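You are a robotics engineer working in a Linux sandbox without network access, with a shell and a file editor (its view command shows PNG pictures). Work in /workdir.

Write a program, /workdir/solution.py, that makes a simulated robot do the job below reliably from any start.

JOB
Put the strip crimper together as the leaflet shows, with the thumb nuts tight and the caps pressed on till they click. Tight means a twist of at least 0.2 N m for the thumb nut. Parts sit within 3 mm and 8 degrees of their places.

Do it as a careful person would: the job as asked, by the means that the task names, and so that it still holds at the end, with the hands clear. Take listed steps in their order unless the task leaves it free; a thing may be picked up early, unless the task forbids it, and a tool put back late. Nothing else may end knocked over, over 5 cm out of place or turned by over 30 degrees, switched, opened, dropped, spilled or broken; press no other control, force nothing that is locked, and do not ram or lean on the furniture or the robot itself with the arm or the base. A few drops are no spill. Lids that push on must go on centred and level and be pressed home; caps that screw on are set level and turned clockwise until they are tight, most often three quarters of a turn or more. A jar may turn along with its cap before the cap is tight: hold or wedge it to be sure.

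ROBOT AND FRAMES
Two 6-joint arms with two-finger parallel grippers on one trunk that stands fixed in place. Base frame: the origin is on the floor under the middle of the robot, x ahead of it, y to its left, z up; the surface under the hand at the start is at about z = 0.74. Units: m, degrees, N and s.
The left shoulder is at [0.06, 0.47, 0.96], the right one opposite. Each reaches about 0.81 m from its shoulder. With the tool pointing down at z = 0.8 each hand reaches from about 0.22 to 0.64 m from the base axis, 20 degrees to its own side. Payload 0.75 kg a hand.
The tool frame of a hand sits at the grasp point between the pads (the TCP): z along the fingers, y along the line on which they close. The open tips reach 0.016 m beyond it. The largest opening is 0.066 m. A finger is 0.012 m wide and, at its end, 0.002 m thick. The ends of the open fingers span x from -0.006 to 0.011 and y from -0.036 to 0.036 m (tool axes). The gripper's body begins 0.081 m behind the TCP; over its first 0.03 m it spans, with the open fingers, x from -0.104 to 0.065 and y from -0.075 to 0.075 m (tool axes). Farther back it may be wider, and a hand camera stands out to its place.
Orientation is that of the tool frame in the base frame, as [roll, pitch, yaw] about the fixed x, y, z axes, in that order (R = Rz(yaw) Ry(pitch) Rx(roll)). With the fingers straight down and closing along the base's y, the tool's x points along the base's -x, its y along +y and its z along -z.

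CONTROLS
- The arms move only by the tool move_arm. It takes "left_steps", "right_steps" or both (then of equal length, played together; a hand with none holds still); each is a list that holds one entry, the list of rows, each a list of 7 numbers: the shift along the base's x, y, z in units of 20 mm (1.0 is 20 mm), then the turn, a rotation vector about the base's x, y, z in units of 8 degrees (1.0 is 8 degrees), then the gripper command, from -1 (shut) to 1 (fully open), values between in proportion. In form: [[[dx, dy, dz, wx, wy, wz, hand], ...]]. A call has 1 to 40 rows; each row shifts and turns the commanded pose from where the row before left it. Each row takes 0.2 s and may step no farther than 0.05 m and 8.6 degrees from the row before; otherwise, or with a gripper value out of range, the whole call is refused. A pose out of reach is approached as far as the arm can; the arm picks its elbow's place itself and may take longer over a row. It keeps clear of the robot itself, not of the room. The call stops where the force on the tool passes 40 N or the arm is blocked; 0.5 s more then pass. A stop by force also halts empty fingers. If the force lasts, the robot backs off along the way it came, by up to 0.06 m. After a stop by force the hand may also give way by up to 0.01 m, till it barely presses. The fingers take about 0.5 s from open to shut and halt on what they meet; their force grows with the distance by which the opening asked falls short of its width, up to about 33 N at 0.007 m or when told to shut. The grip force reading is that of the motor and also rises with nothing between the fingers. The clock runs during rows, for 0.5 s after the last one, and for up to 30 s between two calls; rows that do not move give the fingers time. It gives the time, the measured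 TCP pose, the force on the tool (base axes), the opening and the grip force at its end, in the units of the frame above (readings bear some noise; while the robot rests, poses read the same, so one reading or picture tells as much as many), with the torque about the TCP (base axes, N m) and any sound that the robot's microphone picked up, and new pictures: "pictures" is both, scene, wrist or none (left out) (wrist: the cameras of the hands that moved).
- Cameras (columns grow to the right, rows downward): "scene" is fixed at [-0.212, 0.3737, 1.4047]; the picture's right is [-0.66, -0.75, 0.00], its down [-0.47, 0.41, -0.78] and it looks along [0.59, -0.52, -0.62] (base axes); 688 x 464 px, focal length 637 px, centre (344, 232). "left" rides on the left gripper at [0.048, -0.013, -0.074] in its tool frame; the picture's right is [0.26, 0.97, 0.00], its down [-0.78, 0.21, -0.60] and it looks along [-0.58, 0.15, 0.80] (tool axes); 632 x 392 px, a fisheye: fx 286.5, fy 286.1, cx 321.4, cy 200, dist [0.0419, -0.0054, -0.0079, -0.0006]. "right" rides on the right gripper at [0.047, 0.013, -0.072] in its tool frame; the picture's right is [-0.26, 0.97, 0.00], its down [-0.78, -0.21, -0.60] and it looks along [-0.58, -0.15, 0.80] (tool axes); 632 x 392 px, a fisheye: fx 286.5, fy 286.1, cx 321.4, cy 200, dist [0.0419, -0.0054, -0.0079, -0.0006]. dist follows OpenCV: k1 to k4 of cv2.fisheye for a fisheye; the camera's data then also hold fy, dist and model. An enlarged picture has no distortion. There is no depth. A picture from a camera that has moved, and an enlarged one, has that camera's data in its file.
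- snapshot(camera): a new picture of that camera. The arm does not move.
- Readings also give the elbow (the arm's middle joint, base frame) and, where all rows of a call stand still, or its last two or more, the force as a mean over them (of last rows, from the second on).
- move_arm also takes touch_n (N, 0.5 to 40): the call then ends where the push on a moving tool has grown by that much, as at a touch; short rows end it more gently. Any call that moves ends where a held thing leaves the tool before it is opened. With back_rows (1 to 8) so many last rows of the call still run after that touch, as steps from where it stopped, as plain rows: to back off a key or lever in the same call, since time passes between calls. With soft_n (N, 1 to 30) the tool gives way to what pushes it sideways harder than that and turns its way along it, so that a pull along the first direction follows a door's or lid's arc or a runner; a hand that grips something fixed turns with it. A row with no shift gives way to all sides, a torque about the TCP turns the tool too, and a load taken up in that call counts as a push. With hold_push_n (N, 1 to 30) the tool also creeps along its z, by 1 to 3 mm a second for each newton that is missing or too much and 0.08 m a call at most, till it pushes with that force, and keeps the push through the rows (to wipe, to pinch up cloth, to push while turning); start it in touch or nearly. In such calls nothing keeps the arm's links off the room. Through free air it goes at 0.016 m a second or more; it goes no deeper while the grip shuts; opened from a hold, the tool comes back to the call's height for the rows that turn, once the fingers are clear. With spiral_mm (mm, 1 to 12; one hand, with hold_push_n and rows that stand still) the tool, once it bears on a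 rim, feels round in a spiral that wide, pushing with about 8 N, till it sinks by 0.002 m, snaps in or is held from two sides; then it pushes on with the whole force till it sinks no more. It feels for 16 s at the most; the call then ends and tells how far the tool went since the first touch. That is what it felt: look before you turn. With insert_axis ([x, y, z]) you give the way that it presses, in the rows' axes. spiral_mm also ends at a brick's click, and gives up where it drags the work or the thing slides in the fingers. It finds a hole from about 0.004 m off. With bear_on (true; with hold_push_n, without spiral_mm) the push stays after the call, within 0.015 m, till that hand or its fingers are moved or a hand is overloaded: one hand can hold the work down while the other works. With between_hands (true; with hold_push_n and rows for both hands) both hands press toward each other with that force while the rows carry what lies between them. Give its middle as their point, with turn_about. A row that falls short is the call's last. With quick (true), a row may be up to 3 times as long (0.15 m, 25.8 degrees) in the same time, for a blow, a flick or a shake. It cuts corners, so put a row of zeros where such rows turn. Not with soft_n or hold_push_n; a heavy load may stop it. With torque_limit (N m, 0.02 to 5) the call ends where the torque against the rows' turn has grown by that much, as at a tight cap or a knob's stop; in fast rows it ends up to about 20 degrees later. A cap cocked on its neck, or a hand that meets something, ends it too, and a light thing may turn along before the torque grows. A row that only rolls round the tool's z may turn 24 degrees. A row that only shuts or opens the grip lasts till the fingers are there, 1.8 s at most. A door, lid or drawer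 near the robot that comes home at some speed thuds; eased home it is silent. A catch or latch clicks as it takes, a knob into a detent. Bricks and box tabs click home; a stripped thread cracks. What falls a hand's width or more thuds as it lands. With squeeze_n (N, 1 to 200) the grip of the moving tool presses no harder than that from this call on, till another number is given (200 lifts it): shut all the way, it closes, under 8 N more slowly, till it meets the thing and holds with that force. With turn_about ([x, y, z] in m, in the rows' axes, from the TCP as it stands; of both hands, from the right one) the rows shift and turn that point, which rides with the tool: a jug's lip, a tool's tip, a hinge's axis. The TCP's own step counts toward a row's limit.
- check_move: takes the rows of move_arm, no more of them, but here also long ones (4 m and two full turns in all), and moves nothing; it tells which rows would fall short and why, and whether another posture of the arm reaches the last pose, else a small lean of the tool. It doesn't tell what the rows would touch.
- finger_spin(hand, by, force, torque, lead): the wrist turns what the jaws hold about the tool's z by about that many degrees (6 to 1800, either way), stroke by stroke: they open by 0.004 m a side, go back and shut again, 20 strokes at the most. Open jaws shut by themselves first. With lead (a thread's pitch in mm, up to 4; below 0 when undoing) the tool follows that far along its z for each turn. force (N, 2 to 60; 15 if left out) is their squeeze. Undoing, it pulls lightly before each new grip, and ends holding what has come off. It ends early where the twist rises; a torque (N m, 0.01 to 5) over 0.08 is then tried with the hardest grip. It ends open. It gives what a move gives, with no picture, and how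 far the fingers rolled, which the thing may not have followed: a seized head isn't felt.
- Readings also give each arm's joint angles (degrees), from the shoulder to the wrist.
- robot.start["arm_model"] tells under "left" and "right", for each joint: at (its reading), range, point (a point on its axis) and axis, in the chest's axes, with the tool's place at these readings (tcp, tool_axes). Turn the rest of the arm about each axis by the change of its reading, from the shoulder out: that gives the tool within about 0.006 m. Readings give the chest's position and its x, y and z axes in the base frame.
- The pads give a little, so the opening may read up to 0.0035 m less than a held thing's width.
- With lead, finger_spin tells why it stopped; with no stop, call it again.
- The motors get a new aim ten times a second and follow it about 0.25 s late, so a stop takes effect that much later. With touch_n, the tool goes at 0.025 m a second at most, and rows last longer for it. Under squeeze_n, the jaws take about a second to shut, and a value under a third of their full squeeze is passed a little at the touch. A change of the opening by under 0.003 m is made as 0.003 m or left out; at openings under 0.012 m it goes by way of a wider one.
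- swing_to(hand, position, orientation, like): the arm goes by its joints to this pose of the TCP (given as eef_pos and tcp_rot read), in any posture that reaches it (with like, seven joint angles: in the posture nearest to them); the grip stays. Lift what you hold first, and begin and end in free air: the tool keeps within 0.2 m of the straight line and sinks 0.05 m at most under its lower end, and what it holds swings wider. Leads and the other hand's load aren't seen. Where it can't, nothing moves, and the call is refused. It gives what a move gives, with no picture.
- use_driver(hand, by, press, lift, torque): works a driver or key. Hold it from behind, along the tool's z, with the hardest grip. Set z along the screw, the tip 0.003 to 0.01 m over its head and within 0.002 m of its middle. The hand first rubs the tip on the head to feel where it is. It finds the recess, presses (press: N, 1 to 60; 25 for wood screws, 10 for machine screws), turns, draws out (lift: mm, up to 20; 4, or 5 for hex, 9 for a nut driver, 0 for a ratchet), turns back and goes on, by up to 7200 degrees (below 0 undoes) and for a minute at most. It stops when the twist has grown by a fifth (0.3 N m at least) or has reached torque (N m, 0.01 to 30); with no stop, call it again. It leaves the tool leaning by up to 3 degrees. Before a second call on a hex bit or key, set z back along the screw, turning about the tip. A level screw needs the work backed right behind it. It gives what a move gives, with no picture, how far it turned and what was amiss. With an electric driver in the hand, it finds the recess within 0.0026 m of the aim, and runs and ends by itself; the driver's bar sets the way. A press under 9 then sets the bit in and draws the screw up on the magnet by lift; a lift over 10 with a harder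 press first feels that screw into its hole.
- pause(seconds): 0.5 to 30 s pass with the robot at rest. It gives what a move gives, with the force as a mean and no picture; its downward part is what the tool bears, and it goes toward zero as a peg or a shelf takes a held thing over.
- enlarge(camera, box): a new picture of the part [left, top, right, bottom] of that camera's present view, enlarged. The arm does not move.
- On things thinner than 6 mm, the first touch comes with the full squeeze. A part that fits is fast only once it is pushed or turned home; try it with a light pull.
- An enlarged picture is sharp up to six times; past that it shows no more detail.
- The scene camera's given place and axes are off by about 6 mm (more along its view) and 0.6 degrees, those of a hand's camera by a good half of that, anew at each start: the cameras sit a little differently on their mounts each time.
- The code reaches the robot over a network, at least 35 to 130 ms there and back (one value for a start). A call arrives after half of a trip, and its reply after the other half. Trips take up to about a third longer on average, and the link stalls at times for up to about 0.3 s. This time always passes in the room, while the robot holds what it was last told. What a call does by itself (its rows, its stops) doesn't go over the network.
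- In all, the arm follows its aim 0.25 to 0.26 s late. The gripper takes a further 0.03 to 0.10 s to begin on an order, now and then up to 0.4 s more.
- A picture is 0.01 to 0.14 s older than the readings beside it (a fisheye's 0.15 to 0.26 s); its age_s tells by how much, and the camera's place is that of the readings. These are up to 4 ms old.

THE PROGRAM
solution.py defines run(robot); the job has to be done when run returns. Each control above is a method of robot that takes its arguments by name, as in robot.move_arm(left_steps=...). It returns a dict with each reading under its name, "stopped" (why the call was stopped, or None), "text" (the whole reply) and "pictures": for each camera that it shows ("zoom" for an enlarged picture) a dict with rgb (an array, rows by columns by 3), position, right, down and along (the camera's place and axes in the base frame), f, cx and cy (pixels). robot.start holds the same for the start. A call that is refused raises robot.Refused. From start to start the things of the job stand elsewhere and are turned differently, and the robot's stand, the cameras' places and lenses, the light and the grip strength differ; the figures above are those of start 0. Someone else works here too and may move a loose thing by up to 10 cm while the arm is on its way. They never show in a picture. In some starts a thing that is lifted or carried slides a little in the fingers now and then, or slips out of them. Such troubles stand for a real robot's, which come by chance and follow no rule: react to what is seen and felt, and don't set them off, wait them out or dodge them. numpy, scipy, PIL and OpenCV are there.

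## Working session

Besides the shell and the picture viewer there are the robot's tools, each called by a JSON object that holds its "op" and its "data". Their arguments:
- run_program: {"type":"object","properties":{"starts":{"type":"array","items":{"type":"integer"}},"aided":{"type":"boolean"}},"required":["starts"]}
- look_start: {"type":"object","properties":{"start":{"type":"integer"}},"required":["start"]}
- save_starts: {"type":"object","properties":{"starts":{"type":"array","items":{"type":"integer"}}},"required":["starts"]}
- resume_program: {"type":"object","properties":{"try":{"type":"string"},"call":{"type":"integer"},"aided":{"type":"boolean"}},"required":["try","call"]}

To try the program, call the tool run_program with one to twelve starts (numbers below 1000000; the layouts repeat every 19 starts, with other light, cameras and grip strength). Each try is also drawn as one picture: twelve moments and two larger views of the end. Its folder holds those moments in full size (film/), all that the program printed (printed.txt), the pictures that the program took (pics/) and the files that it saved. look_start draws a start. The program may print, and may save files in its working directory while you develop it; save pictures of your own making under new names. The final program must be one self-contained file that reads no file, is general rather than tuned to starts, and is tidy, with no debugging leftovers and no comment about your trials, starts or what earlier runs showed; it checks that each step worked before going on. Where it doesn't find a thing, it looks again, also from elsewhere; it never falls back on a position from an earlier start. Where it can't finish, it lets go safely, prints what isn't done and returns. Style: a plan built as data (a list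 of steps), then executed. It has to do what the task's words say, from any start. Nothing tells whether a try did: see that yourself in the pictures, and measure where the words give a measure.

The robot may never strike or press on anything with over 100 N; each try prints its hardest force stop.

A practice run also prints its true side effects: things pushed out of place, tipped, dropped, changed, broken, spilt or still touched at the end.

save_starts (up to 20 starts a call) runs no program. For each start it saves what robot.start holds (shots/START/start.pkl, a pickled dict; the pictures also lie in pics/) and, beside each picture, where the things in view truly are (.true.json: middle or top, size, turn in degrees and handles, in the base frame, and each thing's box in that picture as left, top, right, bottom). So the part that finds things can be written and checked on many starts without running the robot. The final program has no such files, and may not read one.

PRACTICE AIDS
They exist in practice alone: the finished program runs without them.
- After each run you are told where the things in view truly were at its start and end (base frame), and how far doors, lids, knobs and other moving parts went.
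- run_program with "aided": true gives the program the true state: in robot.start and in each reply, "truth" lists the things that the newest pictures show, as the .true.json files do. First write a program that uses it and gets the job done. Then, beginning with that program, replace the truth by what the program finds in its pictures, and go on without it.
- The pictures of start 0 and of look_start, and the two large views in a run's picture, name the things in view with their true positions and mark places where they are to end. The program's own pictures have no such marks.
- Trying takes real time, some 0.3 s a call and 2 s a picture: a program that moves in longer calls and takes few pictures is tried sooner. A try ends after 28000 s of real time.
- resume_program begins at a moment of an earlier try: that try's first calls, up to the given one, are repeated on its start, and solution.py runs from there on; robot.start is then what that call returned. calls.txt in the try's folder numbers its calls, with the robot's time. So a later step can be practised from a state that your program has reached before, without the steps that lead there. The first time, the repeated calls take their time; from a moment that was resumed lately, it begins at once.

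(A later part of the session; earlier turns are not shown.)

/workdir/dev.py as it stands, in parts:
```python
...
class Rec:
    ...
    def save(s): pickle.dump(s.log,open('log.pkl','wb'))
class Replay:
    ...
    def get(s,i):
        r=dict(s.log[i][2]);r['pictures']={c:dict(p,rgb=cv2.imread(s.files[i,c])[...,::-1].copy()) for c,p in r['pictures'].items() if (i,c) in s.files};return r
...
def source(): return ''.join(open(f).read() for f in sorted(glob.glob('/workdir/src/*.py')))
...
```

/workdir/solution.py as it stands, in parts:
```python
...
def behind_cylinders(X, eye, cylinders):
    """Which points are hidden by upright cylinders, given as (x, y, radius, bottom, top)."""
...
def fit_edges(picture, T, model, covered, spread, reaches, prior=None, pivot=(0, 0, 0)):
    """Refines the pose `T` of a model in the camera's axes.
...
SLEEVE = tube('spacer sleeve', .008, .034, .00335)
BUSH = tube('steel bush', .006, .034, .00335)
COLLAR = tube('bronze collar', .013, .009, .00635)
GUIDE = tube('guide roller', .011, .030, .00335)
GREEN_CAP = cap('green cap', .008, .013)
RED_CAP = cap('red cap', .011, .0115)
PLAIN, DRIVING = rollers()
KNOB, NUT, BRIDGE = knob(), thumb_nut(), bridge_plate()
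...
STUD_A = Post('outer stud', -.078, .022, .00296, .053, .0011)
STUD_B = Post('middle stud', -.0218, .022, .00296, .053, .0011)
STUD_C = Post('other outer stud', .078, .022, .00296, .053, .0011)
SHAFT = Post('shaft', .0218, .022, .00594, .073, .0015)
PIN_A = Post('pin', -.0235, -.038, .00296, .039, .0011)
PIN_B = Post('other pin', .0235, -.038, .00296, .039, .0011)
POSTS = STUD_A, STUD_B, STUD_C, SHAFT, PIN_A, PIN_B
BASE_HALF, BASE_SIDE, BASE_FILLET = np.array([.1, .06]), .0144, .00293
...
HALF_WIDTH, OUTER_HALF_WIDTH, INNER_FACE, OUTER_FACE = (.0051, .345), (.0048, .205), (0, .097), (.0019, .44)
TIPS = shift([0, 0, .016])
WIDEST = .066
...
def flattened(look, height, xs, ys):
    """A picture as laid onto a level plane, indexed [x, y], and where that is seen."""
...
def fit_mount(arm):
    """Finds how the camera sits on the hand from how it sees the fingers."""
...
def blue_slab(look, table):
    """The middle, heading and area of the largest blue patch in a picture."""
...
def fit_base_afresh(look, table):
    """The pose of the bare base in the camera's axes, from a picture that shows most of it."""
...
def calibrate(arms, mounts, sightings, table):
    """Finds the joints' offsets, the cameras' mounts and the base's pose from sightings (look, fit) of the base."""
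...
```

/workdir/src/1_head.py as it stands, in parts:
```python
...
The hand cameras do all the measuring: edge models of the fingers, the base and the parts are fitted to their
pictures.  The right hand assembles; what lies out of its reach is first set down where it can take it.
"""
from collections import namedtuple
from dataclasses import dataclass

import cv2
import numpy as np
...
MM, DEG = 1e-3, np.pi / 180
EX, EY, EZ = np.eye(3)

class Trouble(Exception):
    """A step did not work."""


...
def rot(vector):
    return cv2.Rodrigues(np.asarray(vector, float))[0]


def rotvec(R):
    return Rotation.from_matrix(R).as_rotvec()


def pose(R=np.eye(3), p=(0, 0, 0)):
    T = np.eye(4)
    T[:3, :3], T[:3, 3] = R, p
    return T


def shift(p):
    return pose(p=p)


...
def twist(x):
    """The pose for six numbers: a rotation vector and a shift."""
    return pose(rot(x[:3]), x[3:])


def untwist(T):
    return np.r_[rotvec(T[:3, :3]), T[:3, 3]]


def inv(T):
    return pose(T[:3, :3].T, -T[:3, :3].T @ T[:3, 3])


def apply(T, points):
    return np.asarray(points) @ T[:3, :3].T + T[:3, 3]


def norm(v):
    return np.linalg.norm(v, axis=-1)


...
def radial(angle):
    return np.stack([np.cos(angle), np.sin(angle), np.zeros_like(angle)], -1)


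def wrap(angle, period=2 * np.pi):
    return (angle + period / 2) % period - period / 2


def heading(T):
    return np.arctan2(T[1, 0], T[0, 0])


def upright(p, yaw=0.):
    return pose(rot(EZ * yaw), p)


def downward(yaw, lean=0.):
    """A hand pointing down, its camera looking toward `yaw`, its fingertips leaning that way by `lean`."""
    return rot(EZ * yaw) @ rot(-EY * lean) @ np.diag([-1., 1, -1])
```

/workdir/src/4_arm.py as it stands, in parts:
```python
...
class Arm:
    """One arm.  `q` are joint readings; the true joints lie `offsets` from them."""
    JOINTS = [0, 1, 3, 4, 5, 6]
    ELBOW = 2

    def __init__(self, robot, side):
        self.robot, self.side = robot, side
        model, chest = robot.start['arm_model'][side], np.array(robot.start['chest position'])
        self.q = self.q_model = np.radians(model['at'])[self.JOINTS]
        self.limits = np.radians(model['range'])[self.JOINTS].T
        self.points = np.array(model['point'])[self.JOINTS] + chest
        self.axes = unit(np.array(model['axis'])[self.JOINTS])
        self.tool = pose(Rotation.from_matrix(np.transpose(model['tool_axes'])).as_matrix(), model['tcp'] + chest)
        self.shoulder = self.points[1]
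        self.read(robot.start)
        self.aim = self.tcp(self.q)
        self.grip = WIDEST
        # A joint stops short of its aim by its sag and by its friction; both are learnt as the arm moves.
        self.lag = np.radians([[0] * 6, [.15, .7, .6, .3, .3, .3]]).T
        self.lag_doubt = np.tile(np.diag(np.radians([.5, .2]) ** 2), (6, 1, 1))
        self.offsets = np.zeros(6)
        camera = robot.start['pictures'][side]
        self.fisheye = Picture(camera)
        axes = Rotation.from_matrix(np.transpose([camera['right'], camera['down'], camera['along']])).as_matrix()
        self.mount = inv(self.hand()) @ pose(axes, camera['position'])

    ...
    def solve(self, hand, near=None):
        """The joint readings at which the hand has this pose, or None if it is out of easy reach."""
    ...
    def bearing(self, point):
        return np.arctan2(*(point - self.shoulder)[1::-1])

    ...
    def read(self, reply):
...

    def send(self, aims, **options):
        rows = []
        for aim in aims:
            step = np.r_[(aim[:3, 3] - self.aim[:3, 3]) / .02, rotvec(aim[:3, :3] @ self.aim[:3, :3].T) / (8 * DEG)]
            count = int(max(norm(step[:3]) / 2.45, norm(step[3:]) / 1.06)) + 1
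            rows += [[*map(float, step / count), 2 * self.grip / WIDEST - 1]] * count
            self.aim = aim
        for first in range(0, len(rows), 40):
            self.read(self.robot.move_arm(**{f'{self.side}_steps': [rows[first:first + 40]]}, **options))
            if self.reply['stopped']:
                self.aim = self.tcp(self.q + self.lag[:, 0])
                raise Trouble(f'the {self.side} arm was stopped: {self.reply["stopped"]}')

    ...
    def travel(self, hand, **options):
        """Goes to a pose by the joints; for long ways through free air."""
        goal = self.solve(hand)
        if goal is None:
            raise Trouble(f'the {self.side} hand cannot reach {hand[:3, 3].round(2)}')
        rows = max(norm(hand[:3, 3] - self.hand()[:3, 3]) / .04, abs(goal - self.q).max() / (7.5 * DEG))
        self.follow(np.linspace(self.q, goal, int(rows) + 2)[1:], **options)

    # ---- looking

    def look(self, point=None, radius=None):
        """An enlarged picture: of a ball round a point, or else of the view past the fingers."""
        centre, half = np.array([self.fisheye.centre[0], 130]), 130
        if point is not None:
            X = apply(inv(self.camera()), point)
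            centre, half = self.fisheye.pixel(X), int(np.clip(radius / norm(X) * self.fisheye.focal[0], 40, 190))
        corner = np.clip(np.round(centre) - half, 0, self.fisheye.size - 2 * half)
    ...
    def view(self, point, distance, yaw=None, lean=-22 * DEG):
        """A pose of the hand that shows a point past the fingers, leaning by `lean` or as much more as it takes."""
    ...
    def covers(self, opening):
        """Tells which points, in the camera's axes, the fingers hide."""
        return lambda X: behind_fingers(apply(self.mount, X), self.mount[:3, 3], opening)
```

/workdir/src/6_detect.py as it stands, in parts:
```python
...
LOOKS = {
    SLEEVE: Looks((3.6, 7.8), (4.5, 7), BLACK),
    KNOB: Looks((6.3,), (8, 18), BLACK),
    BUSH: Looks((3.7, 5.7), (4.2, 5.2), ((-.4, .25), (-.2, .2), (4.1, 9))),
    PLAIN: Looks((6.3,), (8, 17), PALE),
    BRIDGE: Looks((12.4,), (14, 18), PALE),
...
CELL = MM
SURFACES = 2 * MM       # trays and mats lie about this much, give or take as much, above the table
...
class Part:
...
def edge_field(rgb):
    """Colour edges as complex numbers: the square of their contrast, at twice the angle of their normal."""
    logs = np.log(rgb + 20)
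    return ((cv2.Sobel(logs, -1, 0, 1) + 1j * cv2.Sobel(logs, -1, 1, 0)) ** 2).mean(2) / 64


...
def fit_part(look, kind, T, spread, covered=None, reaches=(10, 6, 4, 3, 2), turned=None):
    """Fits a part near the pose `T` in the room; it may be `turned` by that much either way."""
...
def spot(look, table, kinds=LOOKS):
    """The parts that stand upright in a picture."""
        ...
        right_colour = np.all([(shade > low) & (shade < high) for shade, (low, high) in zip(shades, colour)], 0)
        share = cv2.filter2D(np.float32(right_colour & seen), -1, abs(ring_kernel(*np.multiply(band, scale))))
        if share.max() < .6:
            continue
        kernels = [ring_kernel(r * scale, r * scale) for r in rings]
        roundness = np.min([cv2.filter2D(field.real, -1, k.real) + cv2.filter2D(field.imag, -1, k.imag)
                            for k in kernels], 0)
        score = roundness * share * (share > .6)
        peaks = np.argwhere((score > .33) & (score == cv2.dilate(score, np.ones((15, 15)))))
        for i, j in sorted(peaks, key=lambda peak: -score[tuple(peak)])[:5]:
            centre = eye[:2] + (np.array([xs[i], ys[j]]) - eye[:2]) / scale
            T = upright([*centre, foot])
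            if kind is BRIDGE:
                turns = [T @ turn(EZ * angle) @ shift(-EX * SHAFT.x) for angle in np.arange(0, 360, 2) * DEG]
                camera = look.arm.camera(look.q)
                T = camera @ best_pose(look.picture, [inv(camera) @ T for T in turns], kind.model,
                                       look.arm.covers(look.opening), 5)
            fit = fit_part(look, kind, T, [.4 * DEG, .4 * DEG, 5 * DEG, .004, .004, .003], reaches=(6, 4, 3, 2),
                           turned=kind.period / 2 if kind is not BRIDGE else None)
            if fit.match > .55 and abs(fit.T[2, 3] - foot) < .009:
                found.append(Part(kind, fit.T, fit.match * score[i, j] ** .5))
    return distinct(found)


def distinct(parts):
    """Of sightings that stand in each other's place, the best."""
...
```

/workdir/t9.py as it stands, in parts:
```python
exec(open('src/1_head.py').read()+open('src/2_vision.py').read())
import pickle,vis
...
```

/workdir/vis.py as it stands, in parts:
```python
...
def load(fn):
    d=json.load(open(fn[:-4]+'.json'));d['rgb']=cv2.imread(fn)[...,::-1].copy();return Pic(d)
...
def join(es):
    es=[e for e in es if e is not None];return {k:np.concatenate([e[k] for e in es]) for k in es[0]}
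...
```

View /workdir/tmp/m.png

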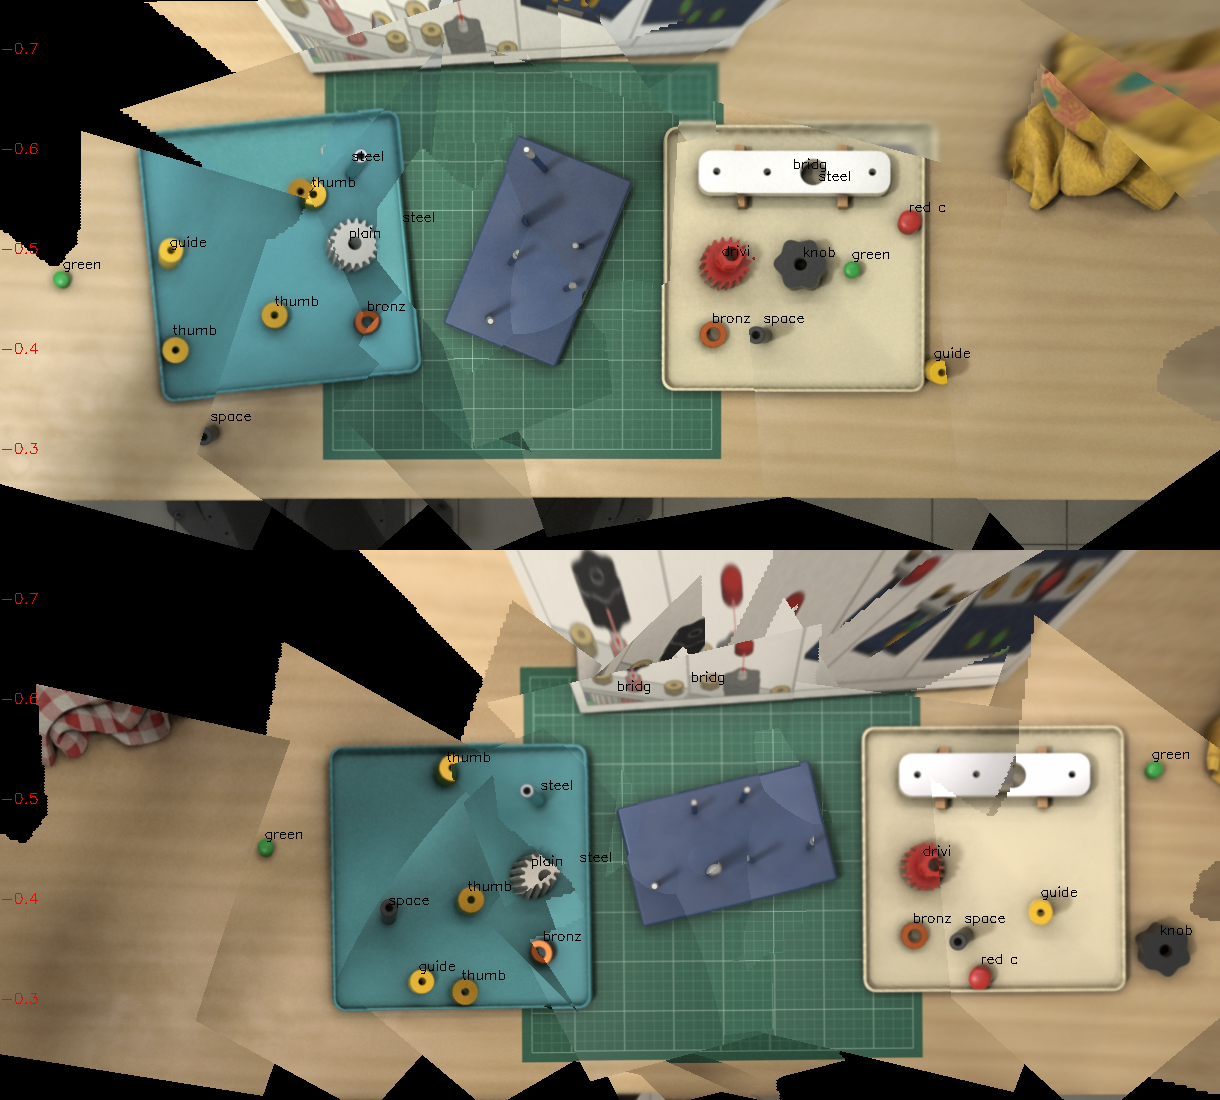

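```bash
cd /workdir
python3 - <<'E'
s=open('src/6_detect.py').read()
s=s.replace("(score > .33)","(score > .42)").replace("if fit.match > .55 and","if fit.match > .6 and")
s+='''def roughness(look, height, xs, ys):
    """The contrast of edges on a level plane, fine bright lines aside; infinite where nothing is seen."""
    rgb, seen = flattened(look, height, xs, ys)
    contrast = np.sqrt(abs(edge_field(cv2.morphologyEx(rgb, cv2.MORPH_OPEN, np.ones((4, 4))))))
    colourless = np.ptp(np.log(rgb + 10), axis=2) < .12
    return np.where(cv2.erode(np.uint8(seen), np.ones((7, 7))), contrast + .05 * colourless, np.inf)


'''
open('src/6_detect.py','w').write(s)
s=open('src/4_arm.py').read()
s=s.replace("""        self.aim = self.tcp(self.q)
        self.grip = WIDEST
""","""        self.aim = None
        self.grip = WIDEST
""")
s=s.replace("""np.radians([[0] * 6, [.15, .7, .6, .3, .3, .3]]).T
        self.lag_doubt = np.tile(np.diag(np.radians([.5, .2]) ** 2), (6, 1, 1))""","""np.radians([[0, -.7, -.45, 0, 0, 0], [.15, .62, .48, .15, .25, .15]]).T
        self.lag_doubt = np.tile(np.diag(np.radians([.2, .1]) ** 2), (6, 1, 1))""")
a=s.index("    def send(self");b=s.index("    # ---- looking")
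s=s[:a]+'''    def anchor(self):
        """Gives the robot an aim that is known here: the one that keeps the arm where it is."""
        self.aim = self.tcp(self.q + self.lag[:, 0])
        angles = Rotation.from_matrix(self.aim[:3, :3]).as_euler('xyz', degrees=True)
        self.read(self.robot.swing_to(hand=self.side, position=self.aim[:3, 3].tolist(), orientation=angles.tolist()))

    def send(self, aims, **options):
        rows = []
        for aim in aims:
            step = np.r_[(aim[:3, 3] - self.aim[:3, 3]) / .02, rotvec(aim[:3, :3] @ self.aim[:3, :3].T) / (8 * DEG)]
            count = int(max(norm(step[:3]) / 2.45, norm(step[3:]) / 1.06)) + 1
            rows += [[*map(float, step / count), float(2 * self.grip / WIDEST - 1)]] * count
            self.aim = aim
        for first in range(0, len(rows), 40):
            self.read(self.robot.move_arm(**{f'{self.side}_steps': [rows[first:first + 40]]}, **options))
            if self.reply['stopped']:
                self.aim = self.tcp(self.q + self.lag[:, 0])
                raise Trouble(f'the {self.side} arm was stopped: {self.reply["stopped"]}')

    def follow(self, path, free=True, **options):
        """Goes through joint readings, aiming beyond each by what the joint will lag; learns that in `free` air."""
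        q, way, aims = self.q, np.zeros(6), []
        for goal in path:
            way = np.where(abs(goal - q) > .02 * DEG / len(path), np.sign(goal - q), way)
            q = goal
            aims.append(q + self.lag[:, 0] + way * self.lag[:, 1])
        moved, pace = abs(q - self.q).max(), abs(q - ([self.q] + list(path))[-2]).max()
        self.send([self.tcp(aim) for aim in aims + aims[-1:]], **options)
        self.lag_doubt += np.diag(np.radians([.01 + .4 * moved, .003 + .03 * moved]) ** 2)
        for k in np.flatnonzero(way * free):
            h, P = np.array([1, way[k]]), self.lag_doubt[k]
            gain = P @ h / (h @ P @ h + (.07 * DEG + .04 * pace) ** 2)
            self.lag[k] += gain * (aims[-1][k] - self.q[k] - h @ self.lag[k])
            P -= np.outer(gain, h @ P)
        log('follow', len(path), 'err', ((self.q - q) / DEG).round(2), 'way', way.astype(int), 'F', self.force, level=2)  #D

    def rest(self, rows=1, grip=None):
        """Stays where it is without pushing; the fingers may open or shut."""
        self.grip = self.grip if grip is None else min(grip, WIDEST)
        self.follow([self.q] * rows)

    def travel(self, hand):
        """Goes to a pose by the joints; for long ways through free air."""
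        goal = self.solve(hand)
        if goal is None:
            raise Trouble(f'the {self.side} hand cannot reach {hand[:3, 3].round(2)}')
        rows = max(norm(hand[:3, 3] - self.hand()[:3, 3]) / .04, abs(goal - self.q).max() / (7.5 * DEG))
        self.follow(np.linspace(self.q, goal, int(rows) + 2)[1:])

    def glide(self, hand, pace=.012, free=True):
        """Goes to a pose near by along a straight line, at most `pace` in a row."""
        start, path = self.hand(), [self.q]
        way = untwist(inv(start) @ hand)
        count = int(max(norm(way[3:]) / pace, norm(way[:3]) / (6 * DEG))) + 1
        for k in range(count):
            path.append(self.solve(start @ twist(way * (k + 1) / count), near=path[-1]))
            if path[-1] is None:
                raise Trouble(f'the {self.side} hand cannot reach {hand[:3, 3].round(2)}')
        self.follow(path[1:], free)

    def nudge(self, hand, focus, rows=1, free=True):
        """A small, exact move of the point `focus` of the hand.  Joints that it can do without stay stuck."""
        now = self.hand()
        at = apply(now, focus)
        tcp, J = self.tcp(self.q + self.offsets, True)
        J[3:] += np.cross(J[:3].T, at - tcp[:3, 3]).T
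        weight = 1 / np.array([.35 * DEG] * 3 + [.1 * MM, .1 * MM, .4 * MM])
        J, error = J * weight[:, None], np.r_[rotvec(hand[:3, :3] @ now[:3, :3].T), apply(hand, focus) - at] * weight

        def attempt(moving):
            step = np.zeros(6)
            step[moving] = np.linalg.lstsq(J[:, moving], error, rcond=None)[0]
            return norm(J @ step - error) ** 2 + self.STARTING @ moving, step
        step = min((attempt(np.array(moving)) for moving in product((False, True), repeat=6)), key=lambda a: a[0])[1]
        self.follow(np.linspace(self.q, self.q + step, rows + 1)[1:], free)

    def place(self, hand, focus, within):
        """Brings the point `focus` of the hand to within a distance, sideways, of where it is at a pose."""
        self.glide(hand)
        for _ in range(5):
            error = apply(self.hand(), focus) - apply(hand, focus)
            log('place', (error / MM).round(2), level=2)  #D
            if norm(error[:2]) < within and abs(error[2]) < max(2 * within, MM):
                break
            self.nudge(hand, focus)

    def rise(self, height):
        """Lifts the fingertips straight up to a height, drawing them in if the arm needs that."""
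        hand = self.hand()
        if hand[2, 3] < height - 5 * MM:
            inward = -radial(self.bearing(hand[:3, 3]))
            goals = [shift(EZ * (height - hand[2, 3]) + inward * back) @ hand for back in (0, .01, .02, .04)]
            self.glide(next((goal for goal in goals if self.solve(goal, self.q) is not None), goals[0]), .025)

'''+s[b:]
s=s.replace("    ELBOW = 2\n","    STARTING = np.array([1, 2, 5, .5, 1, .3])    # what it costs in precision to set each joint moving\n")
open('src/4_arm.py','w').write(s)
s=open('src/1_head.py').read()
s=s.replace("from dataclasses import dataclass\n","from dataclasses import dataclass\nfrom itertools import product\n")
s=s.replace("class Trouble(","from dev import log, checkpoint  #D\nclass Trouble(")
open('src/1_head.py','w').write(s)
E
cat > src/7_job.py <<'E'
# ------------------------------------------------------------------------------------------------- the plan

# A step sets a part on a post.  `gates` are the heights above the base at which its foot meets something that it
# has to slide over, `seat` is where its foot ends, and `finish` names what makes it fast.
Step = namedtuple('Step', 'kind post gates seat finish', defaults=(None,))
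PLAN = [
    Step(SLEEVE, STUD_A, (.053,), 0),
    Step(SLEEVE, STUD_C, (.053,), 0),
    Step(BUSH, STUD_B, (.053,), 0),
    Step(COLLAR, STUD_B, (.034,), 0),
    Step(COLLAR, SHAFT, (.073,), 0),
    Step(PLAIN, STUD_B, (.034,), .009),
    Step(DRIVING, SHAFT, (.073, .033), .009),
    Step(GUIDE, PIN_A, (.039,), 0),
    Step(GUIDE, PIN_B, (.039,), 0),
    Step(GREEN_CAP, PIN_A, (.039,), .0305, 'press'),
    Step(GREEN_CAP, PIN_B, (.039,), .0305, 'press'),
    Step(BRIDGE, STUD_B._replace(name='studs', x=0), (.056, .053, .044), .034),
    Step(NUT, STUD_B, (.053,), .041, 'screw'),
    Step(NUT, STUD_A, (.053,), .041, 'screw'),
    Step(NUT, STUD_C, (.053,), .041, 'screw'),
    Step(KNOB, SHAFT, (.061, .056), .044),
    Step(RED_CAP, SHAFT, (.073,), .0645, 'press'),
]

# How each kind is taken: the fingertips' height above its foot, its width between them, and the headings of the
# hand in its frame, as (first, step).
Hold = namedtuple('Hold', 'height width headings', defaults=((0, 10 * DEG),))
HOLDS = {
    SLEEVE: Hold(.013, .016), BUSH: Hold(.013, .012), GUIDE: Hold(.012, .022), COLLAR: Hold(.0025, .026),
    GREEN_CAP: Hold(.0035, .016), RED_CAP: Hold(.003, .022), NUT: Hold(.006, .026),
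    PLAIN: Hold(.008, .046, (0, 20 * DEG)), DRIVING: Hold(.008, .046, (0, 20 * DEG)),
    KNOB: Hold(.007, .044, (0, 60 * DEG)), BRIDGE: Hold(.0012, .04, (0, 180 * DEG)),
}
ROOM = .011         # by so much the fingers open wider than a part
TABLE = .74
CLEAR = TABLE + .125    # what passes at this height clears everything on the table


def hand_points(opening):
    """Points on the outside of a hand."""
    points = [(x * (width[0] + width[1] * d), y * (opening / 2 + face[0] + face[1] * d), -d)
              for width, face in ((HALF_WIDTH, INNER_FACE), (OUTER_HALF_WIDTH, OUTER_FACE))
              for d in (0, .006, .012, .02, .03, .045, .06) for x in (-1, 0, 1) for y in (-1, 1)]
    points += product((.032, .058), (-.024, 0, .024), (-.075,))
    points += product(np.linspace(-.107, .062, 9), np.linspace(-.075, .075, 7), (-.097,))
    return np.array(points)


def grasp(kind, yaw, lean=0.):
    """The pose of a hand that holds a part, in the part's frame."""
    return pose(downward(yaw, lean), EZ * HOLDS[kind].height - radial(yaw) * TIPS[0, 3] * (kind is NUT) * .6)


def posts_of(kind, T):
    """Upright cylinders (x, y, radius, bottom, top) that stand in for a part."""
    if kind is BRIDGE:
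        return [(*apply(T, EX * x)[:2], .021, T[2, 3], T[2, 3] + kind.height) for x in np.linspace(-.076, .076, 11)]
    return [(*T[:2, 3], np.max(r), T[2, 3] + z0, T[2, 3] + z1 + kind.dome) for r, z0, z1 in kind.solids]


class Job:
    def __init__(self, robot):
        self.robot = robot
        self.right, self.left = self.arms = Arm(robot, 'right'), Arm(robot, 'left')
        self.base = None        # its pose
        self.loose = []         # the parts that lie about
        self.fitted = []        # the parts on the base, with their poses in its frame
        self.held = None        # the part in a hand, with its pose in that hand
        self.busy = self.right  # the arm that is over the table; the other one is parked
        self.xs, self.ys = np.arange(.2, .7, CELL), np.arange(-.85, .5, CELL)
        self.rough = np.full((len(self.xs), len(self.ys)), np.inf)

    # ---- getting to know the arms and the table

    def park(self, arm):
        arm.rise(CLEAR)
        arm.travel(pose(downward(0), [.3, arm.shoulder[1] * .9, TABLE + .21]))

    def use(self, arm):
        if arm is not self.busy:
            self.park(self.busy)
            self.busy = arm
        return arm

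    def go_over(self, arm, hand):
        """Takes a hand, and what it holds, over everything else to a pose."""
        clear = CLEAR + (HOLDS[self.held.kind].height if self.held else 0)
        self.use(arm).rise(clear)
        arm.travel(shift(EZ * max(clear - hand[2, 3], 0)) @ hand)

    def sweep(self, spots):
        looks = []
        for x, y, yaw in spots:
            arm = self.right if y < -.03 else self.left
            arm.grip = WIDEST
            self.go_over(arm, arm.view(np.array([x, y, TABLE]), .35, yaw))
            looks.append(arm.look())
        return looks

    def prepare(self):
        mounts = []
        for arm in self.arms:
            arm.anchor()
            arm.grip = .04
            self.park(arm)
            for lean in 0, -20 * DEG, 20 * DEG:
                arm.glide(pose(downward(0, lean), arm.hand()[:3, 3]))
                mount = fit_mount(arm)
                if mount.match > .8:
                    break
            else:
                raise Trouble(f'the {arm.side} camera does not show its fingers')
            mounts.append(mount)
            arm.mount = inv(mount.T)
        self.busy = self.left
        looks = self.sweep([(.44, y, 0) for y in np.arange(.35, -.71, -.15)])
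        middle = max((blue_slab(look, TABLE) for look in looks), key=lambda slab: slab[2])[0]
        if middle is None:
            raise Trouble('the base is not to be seen')
        sightings = []
        for arm, distance, yaw, lean in [(self.right, .35, 0, -20), (self.right, .28, -70, -10),
                                         (self.right, .26, 0, 10), (self.right, .24, 70, 0), (self.right, .22, 20, -10),
                                         (self.left, .42, 0, 10), (self.left, .44, -25, 20)]:
            try:
                self.go_over(arm, arm.view(middle, distance, arm.bearing(middle) + yaw * DEG, lean * DEG))
            except Trouble:
                continue
            look = arm.look()
            if any(seen.arm is arm for seen, _ in sightings):
                fit = fit_edges(look.picture, inv(arm.camera()) @ self.base, base_model, arm.covers(arm.opening),
                                [DEG] * 3 + [.006] * 3, (24, 12, 6, 3, 2))
            else:
                fit = fit_base_afresh(look, TABLE)
            log('base', arm.side, round(fit.match, 2))  #D
            if fit.match > .62:
                sightings.append((look, fit))
                self.base = calibrate(self.arms, mounts, sightings, TABLE)
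                middle = self.base[:3, 3]
        if not all(any(look.arm is arm for look, _ in sightings) for arm in self.arms):
            raise Trouble('the base could not be measured')
        log('calibrated', self.base[:3, 3].round(4), round(heading(self.base) / DEG, 1), [(a.offsets / DEG).round(1) for a in self.arms])  #D
        self.take_stock(looks)

    def take_stock(self, looks):
        self.loose = distinct([part for look in looks for part in self.loose_in(look)])
        self.rough = np.min([roughness(look, TABLE + 2 * SURFACES, self.xs, self.ys) for look in looks], 0)
        log('stock', [(p.kind.name, p.T[:3, 3].round(3), round(float(p.match), 2)) for p in self.loose], level=2)  #D
        log('stock', len(self.loose))  #D

    def loose_in(self, look, kinds=LOOKS):
        return [part for part in spot(look, TABLE, kinds)
                if (abs(apply(inv(self.base), part.middle)[:2]) > BASE_HALF).any()]

    # ---- keeping clear

    def obstacles(self, but=None):
        """Upright cylinders (x, y, radius, bottom, top) for what stands on the table."""
        top = self.base[2, 3]
        found = [(*apply(self.base, [x, y, 0])[:2], .014, TABLE, top)
                 for x in np.linspace(-.088, .088, 10) for y in np.linspace(-.048, .048, 6)]
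        found += [(*apply(self.base, [post.x, post.y, 0])[:2], post.radius, top, top + post.height) for post in POSTS]
        for part in self.fitted:
            found += posts_of(part.kind, self.base @ part.T)
        for part in self.loose:
            found += posts_of(part.kind, part.T) if part is not but else []
        return np.array(found)

    def crowding(self, hand, opening, obstacles):
        """How near a hand that comes down to this pose gets to things."""
        X = apply(hand, hand_points(opening))
        gap = np.maximum(norm(X[:, None, :2] - obstacles[:, :2]) - obstacles[:, 2], X[:, 2:] - obstacles[:, 4] + MM)
        beyond = X[:, 0] - .4 * (X[:, 2] - TABLE) - (obstacles[:, 0].max() + .03)
        return (np.clip(1 - gap.min(0) / .008, 0, 3) ** 2).sum() * 3 + max(beyond.max(), 0) / .01

    def easiest(self, arm, hands, cost):
        """Of some poses of a hand, the one within reach that costs least."""
        for_sure = []
        for rank, hand in sorted(((cost(hand), hand) for hand in hands), key=lambda pair: pair[0]):
            if for_sure and rank > min(for_sure, key=lambda pair: pair[0])[0]:
                break
            q = arm.solve(hand)
            if q is not None and arm.solve(shift(EZ * max(CLEAR + .015 - hand[2, 3], 0)) @ hand) is not None:
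                for_sure.append((rank + .3 * q[5] ** 2 + .3 * abs(q[5] - arm.q[5]), hand))
        return min(for_sure, key=lambda pair: pair[0])[1] if for_sure else None

    # ---- taking a part

    def reach_of(self, arm, point):
        return norm((point - arm.shoulder)[:2])

    def lean_for(self, arm, *points):
        """By how much a hand has to lean to get at some points."""
        return np.arcsin(np.clip((max(self.reach_of(arm, point) for point in points) - .565) / .2, 0, .6))

    def choose(self, kind):
        """The loose part of a kind that is nearest to the right hand."""
        wanted = sum(step.kind is kind for step in PLAN) - sum(part.kind is kind for part in self.fitted)
        parts = sorted((part for part in self.loose if part.kind is kind), key=lambda part: -part.match)[:wanted]
        return min(parts, key=lambda part: self.reach_of(self.right, part.middle) + .3 * (part.match < .6), default=None)

    def look_again(self, arm, part):
        """Looks at a part from above and puts right what is known of it; gives the look, or None if it is gone."""
        arm.grip = WIDEST
        self.go_over(arm, arm.view(part.middle, .28 if part.kind is BRIDGE else .2, lean=-12 * DEG))
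        look = arm.look()
        near = [seen for seen in self.loose_in(look, [part.kind]) if norm(seen.middle - part.middle) < .015]
        if not near:
            return None
        part.T, part.match = near[0].T, near[0].match
        return look

    def choose_grasp(self, arm, part, look, lean):
        kind, hold = part.kind, HOLDS[part.kind]
        xs, ys = (c + np.arange(-.05, .05, CELL) for c in part.T[:2, 3])
        rough = roughness(look, part.T[2, 3] + 2 * MM, xs, ys)
        grid = np.stack(np.broadcast_arrays(xs[:, None], ys[None], part.T[2, 3] + 2 * MM), -1).reshape(-1, 3)
        wider = [(x, y, r + 2.5 * MM, z0 - 4 * MM, z1) for x, y, r, z0, z1 in posts_of(kind, part.T)]
        shown = ~behind_cylinders(grid, arm.camera(look.q)[:3, 3], wider) & np.isfinite(rough.ravel())
        obstacles, rough, grid = self.obstacles(but=part), rough.ravel()[shown], grid[shown]

        def cost(hand):
            x, y, _ = abs((grid - hand[:3, 3]) @ rot(EZ * heading(hand))).T
            under = (x < .009) & (abs(y - hold.width / 2 - .005) < .006)
            rims = np.sqrt((rough[under].clip(0, .1) ** 2).mean()) / .02 if under.any() and hold.height < .011 else 0
            return self.crowding(hand, hold.width + ROOM, obstacles) + 2 * rims

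        level = upright(part.T[:3, 3], heading(part.T))
        yaws = hold.headings[0] + np.arange(0, 2 * np.pi - 1e-3, hold.headings[1])
        hands = [level @ grasp(kind, yaw, lean) for yaw in yaws]
        if kind is BRIDGE:
            seat = self.base @ shift([0, SHAFT.y, .06]) @ inv(level)
            hands = [hand for hand in hands if arm.solve(seat @ hand) is not None] or hands
        hand = self.easiest(arm, hands, cost)
        if hand is None:
            raise Trouble(f'no way to take the {kind.name}')
        log('grasp', kind.name, 'yaw', round(wrap(heading(hand) + np.pi) / DEG), 'lean', round(lean / DEG), 'cost', round(cost(hand), 1))  #D
        return hand

    def pick(self, arm, part, lean=0.):
        kind, hold = part.kind, HOLDS[part.kind]
        look = self.look_again(arm, part)
        if look is None:
            self.loose.remove(part)
            raise Trouble(f'the {kind.name} is not where it was')
        hand = self.choose_grasp(arm, part, look, lean)
        arm.grip = WIDEST
        above = shift(EZ * (kind.height - hold.height + .016)) @ hand
        self.go_over(arm, above)
        arm.glide(above, .02)
        look = arm.look(part.middle, 1.6 * max(kind.radius, kind.height / 2) + (.07 if kind is BRIDGE else .004))
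        fit = fit_part(look, kind, part.T, [.4 * DEG, .4 * DEG, 3 * DEG, .003, .003, .003], reaches=(30, 16, 8, 4, 3))
        log('close', round(fit.match, 2), ((fit.T - part.T)[:3, 3] / MM).round(1))  #D
        if fit.match < .5:
            raise Trouble(f'the {kind.name} is not where it was')
        moved = upright(fit.T[:3, 3], heading(fit.T) * bool(kind.period)) @ \
            inv(upright(part.T[:3, 3], heading(part.T) * bool(kind.period)))
        part.T, hand, above = fit.T, moved @ hand, moved @ above
        arm.grip = min(hold.width + ROOM, WIDEST)
        arm.place(shift(EZ * (kind.height - hold.height + .003)) @ hand, (0, 0, 0), 1.2 * MM)
        arm.glide(hand, .006, free=False)
        for _ in range(3):
            error = apply(inv(hand), arm.hand()[:3, 3])
            log('down', (error / MM).round(1), level=2)  #D
            if norm(error[:2]) < .9 * MM and abs(error[2]) < .7 * MM:
                break
            arm.nudge(hand, (0, 0, 0), free=False)
        if norm(error) > 2.5 * MM:
            raise Trouble(f'something is in the way of the fingers at the {kind.name}')
        arm.rest(4, grip=0)
        log('shut', (error / MM).round(1), 'opening', arm.opening, arm.reply[arm.side + '_grasp_force'])  #D
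        self.loose.remove(part)
        self.held = Part(kind, inv(arm.hand()) @ part.T)
        self.held.T[1, 3] = 0
        if abs(arm.opening + .0015 - hold.width) > .004:
            self.held = None
            arm.rest(3, grip=hold.width + ROOM)
            raise Trouble(f'the fingers missed the {kind.name}')
        arm.glide(shift(EZ * .02) @ arm.hand(), .008)

    def measure_held(self, arm):
        """Finds how the part lies in the fingers."""
        kind = self.held.kind
        T = arm.hand() @ self.held.T
        look = arm.look(apply(T, EZ * kind.height / 2), 1.5 * max(kind.radius, kind.height / 2) + .07 * (kind is BRIDGE))
        fit = fit_part(look, kind, T, [3 * DEG] * 3 + [.002] * 3, reaches=(24, 12, 6, 4, 3))
        log('held', round(fit.match, 2), fit.count, 'moved', (untwist(inv(T) @ fit.T) / ([DEG] * 3 + [MM] * 3)).round(1), 'at', ((inv(arm.hand()) @ fit.T)[:3, 3] / MM).round(2), 'axis', ((inv(arm.hand()) @ fit.T)[:2, 2] / DEG).round(1))  #D
        if fit.match < .45:
            raise Trouble(f'the {kind.name} does not lie in the fingers as it should')
        self.held.T = inv(arm.hand()) @ fit.T

    def let_go(self, arm):
        arm.rest()
        arm.rest(3, grip=HOLDS[self.held.kind].width + ROOM)
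        self.held = None

    # ---- bringing a part within the right hand's reach

    def free_spot(self, arm, part):
        """A flat, free place that `arm` gets at and where the right hand can take the part from straight above."""
        size = 2 * int((part.kind.radius + .012) / CELL) + 1
        rough = cv2.dilate(np.float32(self.rough.clip(0, 1)), cv2.getStructuringElement(cv2.MORPH_ELLIPSE, (size, size)))
        grid = np.stack(np.broadcast_arrays(self.xs[::5, None], self.ys[None, ::5], TABLE), -1).reshape(-1, 3)
        obstacles = self.obstacles(but=part)
        room = np.min([norm(grid[:, :2] - [x, y]) - r - .5 * (top - TABLE) for x, y, r, _, top in obstacles], 0)
        cost = (rough[::5, ::5].ravel() / .02).clip(.6) ** 2 + np.clip((part.kind.radius + .03 - room) / .008, 0, None) ** 2
        cost += 1e3 * (self.reach_of(self.right, grid) > .562) + 2 * norm(grid - part.middle)
        cost += np.clip((self.reach_of(arm, grid) - max(.565, self.reach_of(arm, part.middle))) / .04, 0, None) ** 2
        log('spot', grid[cost.argmin()].round(3), round(cost.min(), 1))  #D
        return grid[cost.argmin()]

    def set_down(self, arm, point):
        kind, obstacles = self.held.kind, self.obstacles()
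        hands = [upright(point, yaw) @ inv(self.held.T) for yaw in np.arange(0, 360, 10) * DEG]
        hand = self.easiest(arm, hands, lambda hand: self.crowding(hand, HOLDS[kind].width + ROOM, obstacles))
        if hand is None:
            raise Trouble(f'no way to set the {kind.name} down')
        self.go_over(arm, hand)
        arm.glide(shift(EZ * .012) @ hand, .02)
        arm.glide(shift(-EZ * 2 * MM) @ hand, .003, free=False)
        T = arm.hand() @ self.held.T
        log('set down', ((T[:3, 3] - point) / MM).round(1), arm.force)  #D
        self.loose.append(Part(kind, upright(T[:3, 3], heading(T))))
        self.let_go(arm)

    def fetch(self, kind):
        """Gets a part of a kind into the right hand."""
        part = self.choose(kind)
        if part is None:
            raise Trouble(f'no {kind.name} is to be seen')
        if self.reach_of(self.right, part.middle) > .572:
            nearer = self.reach_of(self.right, part.middle) < max(self.reach_of(self.left, part.middle), .63)
            arm = self.right if nearer else self.left
            point = self.free_spot(arm, part)
            self.pick(arm, part, self.lean_for(arm, part.middle, point))
            self.measure_held(arm)
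            self.set_down(arm, point)
            part = self.loose[-1]
        self.pick(self.right, part)

    # ---- setting a part on the base

    def measure_base(self, arm, look=None):
        """Finds the base in a wide picture, past the fingers and whatever hides it."""
        look = look or arm.look(apply(arm.camera(), [0, 0, .1]), 1)
        camera, fingers = arm.camera(), arm.covers(look.opening)
        parts = [(part.kind, self.base @ part.T) for part in self.fitted]
        parts += [(self.held.kind, arm.hand() @ self.held.T)] if self.held else []
        bodies = [(x, y, r + MM, z0 - MM, z1 + .5 * MM) for kind, T in parts for x, y, r, z0, z1 in posts_of(kind, T)]

        def covered(X):
            return fingers(X) | behind_cylinders(apply(camera, X), camera[:3, 3], bodies)
        fit = fit_edges(look.picture, inv(camera) @ self.base, base_model, covered,
                        [.15 * DEG, .15 * DEG, DEG, .003, .003, .001], (14, 8, 4, 3, 2))
        log('base', round(fit.match, 2), fit.count, (untwist(inv(self.base) @ camera @ fit.T) / ([DEG] * 3 + [MM] * 3)).round(2), 'sd', (np.sqrt(np.diag(np.linalg.inv(fit.info)))[3:] / MM).round(2))  #D
        if fit.match < .5:
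            raise Trouble('the base is not where it was')
        self.base = camera @ fit.T

    def turns_for(self, step):
        """The headings, in the base's frame, at which a part may be set on."""
        if step.kind is BRIDGE:
            return [0.]
        mate = {DRIVING: PLAIN, KNOB: DRIVING}.get(step.kind)
        if mate is None:
            return np.arange(0, 360, 10) * DEG
        phase = next(heading(part.T) for part in self.fitted if part.kind is mate)
        return phase + np.arange(0, 360, 60) * DEG if mate is DRIVING else -phase + np.arange(10, 360, 20) * DEG

    def slide_on(self, step):
        """Slides the part in the right hand down its post; gives its pose in the base's frame."""
        arm, kind, post = self.right, step.kind, step.post

        def hand_at(height, yaw):
            return self.base @ upright([post.x, post.y, height], yaw) @ inv(self.held.T)

        def foot():
            return apply(inv(self.base) @ arm.hand() @ self.held.T, [0, 0, 0]) - [post.x, post.y, 0]

        def cost(hand):
            camera = apply(inv(self.base) @ hand, arm.mount[:3, 3])
            return self.crowding(hand, HOLDS[kind].width + ROOM, obstacles) + (norm(camera[:2] / BASE_HALF)) ** 2

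        obstacles = self.obstacles()
        hand = self.easiest(arm, [hand_at(step.seat, yaw) for yaw in self.turns_for(step)], cost)
        if hand is None:
            raise Trouble(f'the {post.name} is out of reach')
        yaw = heading(inv(self.base) @ hand @ self.held.T)
        top = (SHAFT if kind is BRIDGE else post).height
        self.go_over(arm, hand_at(top + .008, yaw))
        arm.glide(hand_at(top + .008, yaw))
        for gate in step.gates:
            for attempt in range(4):
                self.measure_held(arm)
                self.measure_base(arm)
                arm.place(hand_at(gate + .002, yaw), self.held.T[:3, 3], .35 * MM)
                before = foot()
                arm.nudge(hand_at(gate - .004, yaw), self.held.T[:3, 3], rows=3, free=False)
                log('gate', gate, 'from', ((before - EZ * gate) / MM).round(2), 'to', ((foot() - EZ * gate) / MM).round(2), arm.force)  #D
                if foot()[2] < gate - .0022:
                    break
                arm.glide(hand_at(gate + .004, yaw))
            else:
                raise Trouble(f'the {kind.name} does not go on the {post.name}')
        if step.finish:
            checkpoint(self, 'finish')  #D
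            getattr(self, step.finish)(step)
        else:
            arm.glide(hand_at(step.seat - MM, yaw), .005, free=False)
            log('seat', ((foot() - EZ * step.seat) / MM).round(2), arm.force)  #D
            if foot()[2] > step.seat + .002:
                raise Trouble(f'the {kind.name} sticks on the {post.name}')
            self.let_go(arm)
        return upright([post.x, post.y, step.seat], yaw)

    def check(self, step, T):
        """Looks at a part on the base; gives its pose in the base's frame."""
        arm, kind = self.right, step.kind
        arm.rise(self.base[2, 3] + SHAFT.height + .012)
        arm.rest(2, grip=WIDEST)
        self.fitted.append(Part(kind, T))
        self.measure_base(arm)
        T = self.base @ T
        look = arm.look(apply(T, EZ * kind.height / 2), 1.6 * max(kind.radius, kind.height / 2) + .07 * (kind is BRIDGE))
        fit = fit_part(look, kind, T, [DEG, DEG, 5 * DEG, .0005, .0005, .002], turned=min(kind.period / 2, 10 * DEG))
        log('check', round(fit.match, 2), (untwist(inv(T) @ fit.T) / ([DEG] * 3 + [MM] * 3)).round(1))  #D
        self.fitted[-1].T = inv(self.base) @ fit.T

    def carry_out(self, step):
        self.fetch(step.kind)
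        self.check(step, self.slide_on(step))


def run(robot):
    job = Job(robot)
    job.prepare()
    for step in PLAN:
        checkpoint(job, PLAN.index(step))  #D
        job.carry_out(step)
E
cat >> dev.py <<'E'
ROBOT=None;G=None;ECHO=1;BASE_CALLS=0
def calls(): return BASE_CALLS+len(ROBOT.log)-1
def log(*a,level=1):
    if ROBOT is None or isinstance(ROBOT,Replay):
        if level<=ECHO:print(ROBOT.i if ROBOT else '',*a)
        return
    with open('log.txt','a') as f: print(calls(),f"{ROBOT.log[-1][2].get('clock',0):.0f}s",'  '*(level-1),*a,file=f)
def checkpoint(job,name):
    if ROBOT is None or isinstance(ROBOT,Replay): log('=== step',name);return
    ids={id(v):k for k,v in G.items() if isinstance(v,(type,G['Kind']))}
    class P(pickle.Pickler):
        def persistent_id(s,o): return 'robot' if o is ROBOT else ids.get(id(o))
    rough=job.rough;job.rough=rough.astype(np.float16)
    with open(f'ck_{calls()}.pkl','wb') as f: P(f).dump(job)
    job.rough=rough;log('=== step',name,G['PLAN'][name].kind.name if isinstance(name,int) else '');ROBOT.save()
def restore(fn):
    class U(pickle.Unpickler):
        def persistent_load(s,k): return ROBOT if k=='robot' else G[k]
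    job=U(open(fn,'rb')).load();job.rough=job.rough.astype(np.float32);return job
E
cat > build.py <<'E'
"""python3 build.py [exp_file] -> solution.py with the recording harness; python3 build.py final -> the bare program"""
import sys,dev
s=dev.source()
if sys.argv[1:]==['final']:
    s=''.join(l for l in s.splitlines(True) if not l.rstrip().endswith('#D'))
else:
    for f in sys.argv[1:]: s+='\n'+open(f).read()
    s="import sys as _s;_s.path.insert(0,'/workdir');import dev\n"+s+'''
_run=run
def run(robot):
    robot=dev.ROBOT=dev.Rec(robot);dev.G=globals()
    try: _run(robot)
    finally: robot.save()
'''
open('/workdir/solution.py','w').write(s)
E
cat > exp_a.py <<'E'
def run(robot):
    job=Job(robot);job.prepare()
    for i,step in enumerate(PLAN[:3]):
        checkpoint(job,i);job.carry_out(step)
    checkpoint(job,3)
E
python3 build.py exp_a.py && python3 -m pyflakes solution.py 2>/dev/null | head; python3 -c "import solution"
```

```text
(no output)
```

{"op": "run_program", "data": {"starts": [0]}}

```text
start 0: the program crashed; ended at 102 s after 73 calls; force stops 0; side effects: none; picture: runs/012_start0/film.png
truly, at the start (base frame, m): crimper base middle [0.406, -0.259, 0.784], turned 20.0 degrees; steel bush middle [0.455, -0.065, 0.761], turned -90.0 degrees; bronze collar middle [0.305, -0.065, 0.748], turned -90.0 degrees; spacer sleeve middle [0.348, 0.04, 0.761], turned -151.0 degrees; guide roller middle [0.344, 0.198, 0.755], turned 31.0 degrees; bronze collar middle [0.305, -0.445, 0.748], turned -90.0 degrees; spacer sleeve middle [0.305, -0.497, 0.761], turned -90.0 degrees; guide roller middle [0.271, -0.604, 0.759], turned -167.0 degrees; plain fluted roller middle [0.38, -0.055, 0.756], turned -90.0 degrees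; driving roller middle [0.372, -0.455, 0.767], turned -90.0 degrees; bridge plate middle [0.46, -0.525, 0.756], turned -90.0 degrees; turning knob middle [0.365, -0.593, 0.754], turned -17.0 degrees; guide cap middle [0.261, 0.039, 0.75], turned -29.0 degrees; guide cap middle [0.313, -0.681, 0.746], turned 174.0 degrees; thumb nut middle [0.291, 0.193, 0.747], turned 144.0 degrees; thumb nut middle [0.401, 0.002, 0.751], turned -63.0 degrees
truly, at the end (base frame, m): crimper base middle [0.406, -0.259, 0.784], turned 20.0 degrees; steel bush middle [0.455, -0.065, 0.761], turned -90.0 degrees; bronze collar middle [0.305, -0.065, 0.748], turned -90.0 degrees; spacer sleeve middle [0.348, 0.04, 0.761], turned -151.0 degrees; guide roller middle [0.344, 0.198, 0.755], turned 31.0 degrees; bronze collar middle [0.305, -0.445, 0.748], turned -90.0 degrees; spacer sleeve middle [0.325, -0.265, 0.773], turned -20.0 degrees; guide roller middle [0.271, -0.604, 0.759], turned -167.0 degrees; plain fluted roller middle [0.38, -0.055, 0.756], turned -90.0 degrees; driving roller middle [0.372, -0.455, 0.767], turned -90.0 degrees; bridge plate middle [0.46, -0.525, 0.756], turned -90.0 degrees; turning knob middle [0.365, -0.593, 0.754], turned -17.0 degrees; guide cap middle [0.261, 0.039, 0.75], turned -29.0 degrees; guide cap middle [0.313, -0.681, 0.746], turned 174.0 degrees; thumb nut middle [0.291, 0.193, 0.747], turned 144.0 degrees; thumb nut middle [0.401, 0.002, 0.751], turned -63.0 degrees
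Traceback (most recent call last):
  File "solution.py", line 1295, in run
    try: _run(robot)
         ~~~~^^^^^^^
  File "solution.py", line 1289, in run
    checkpoint(job,i);job.carry_out(step)
                      ~~~~~~~~~~~~~^^^^^^
  File "solution.py", line 1275, in carry_out
    self.fetch(step.kind)
    ~~~~~~~~~~^^^^^^^^^^^
  File "solution.py", line 1179, in fetch
    point = self.free_spot(arm, part)
  File "solution.py", line 1152, in free_spot
    cost += 1e3 * (self.reach_of(self.right, grid) > .562) + 2 * norm(grid - part.middle)
            ~~~~~~~~~~~~~~~~~~~~~~~~~~~~~~~~~~~~~~~~~~~~~~~^~~~~~~~~~~~~~~~~~~~~~~~~~~~~~
ValueError: operands could not be broadcast together with shapes (2,) (27000,)
```

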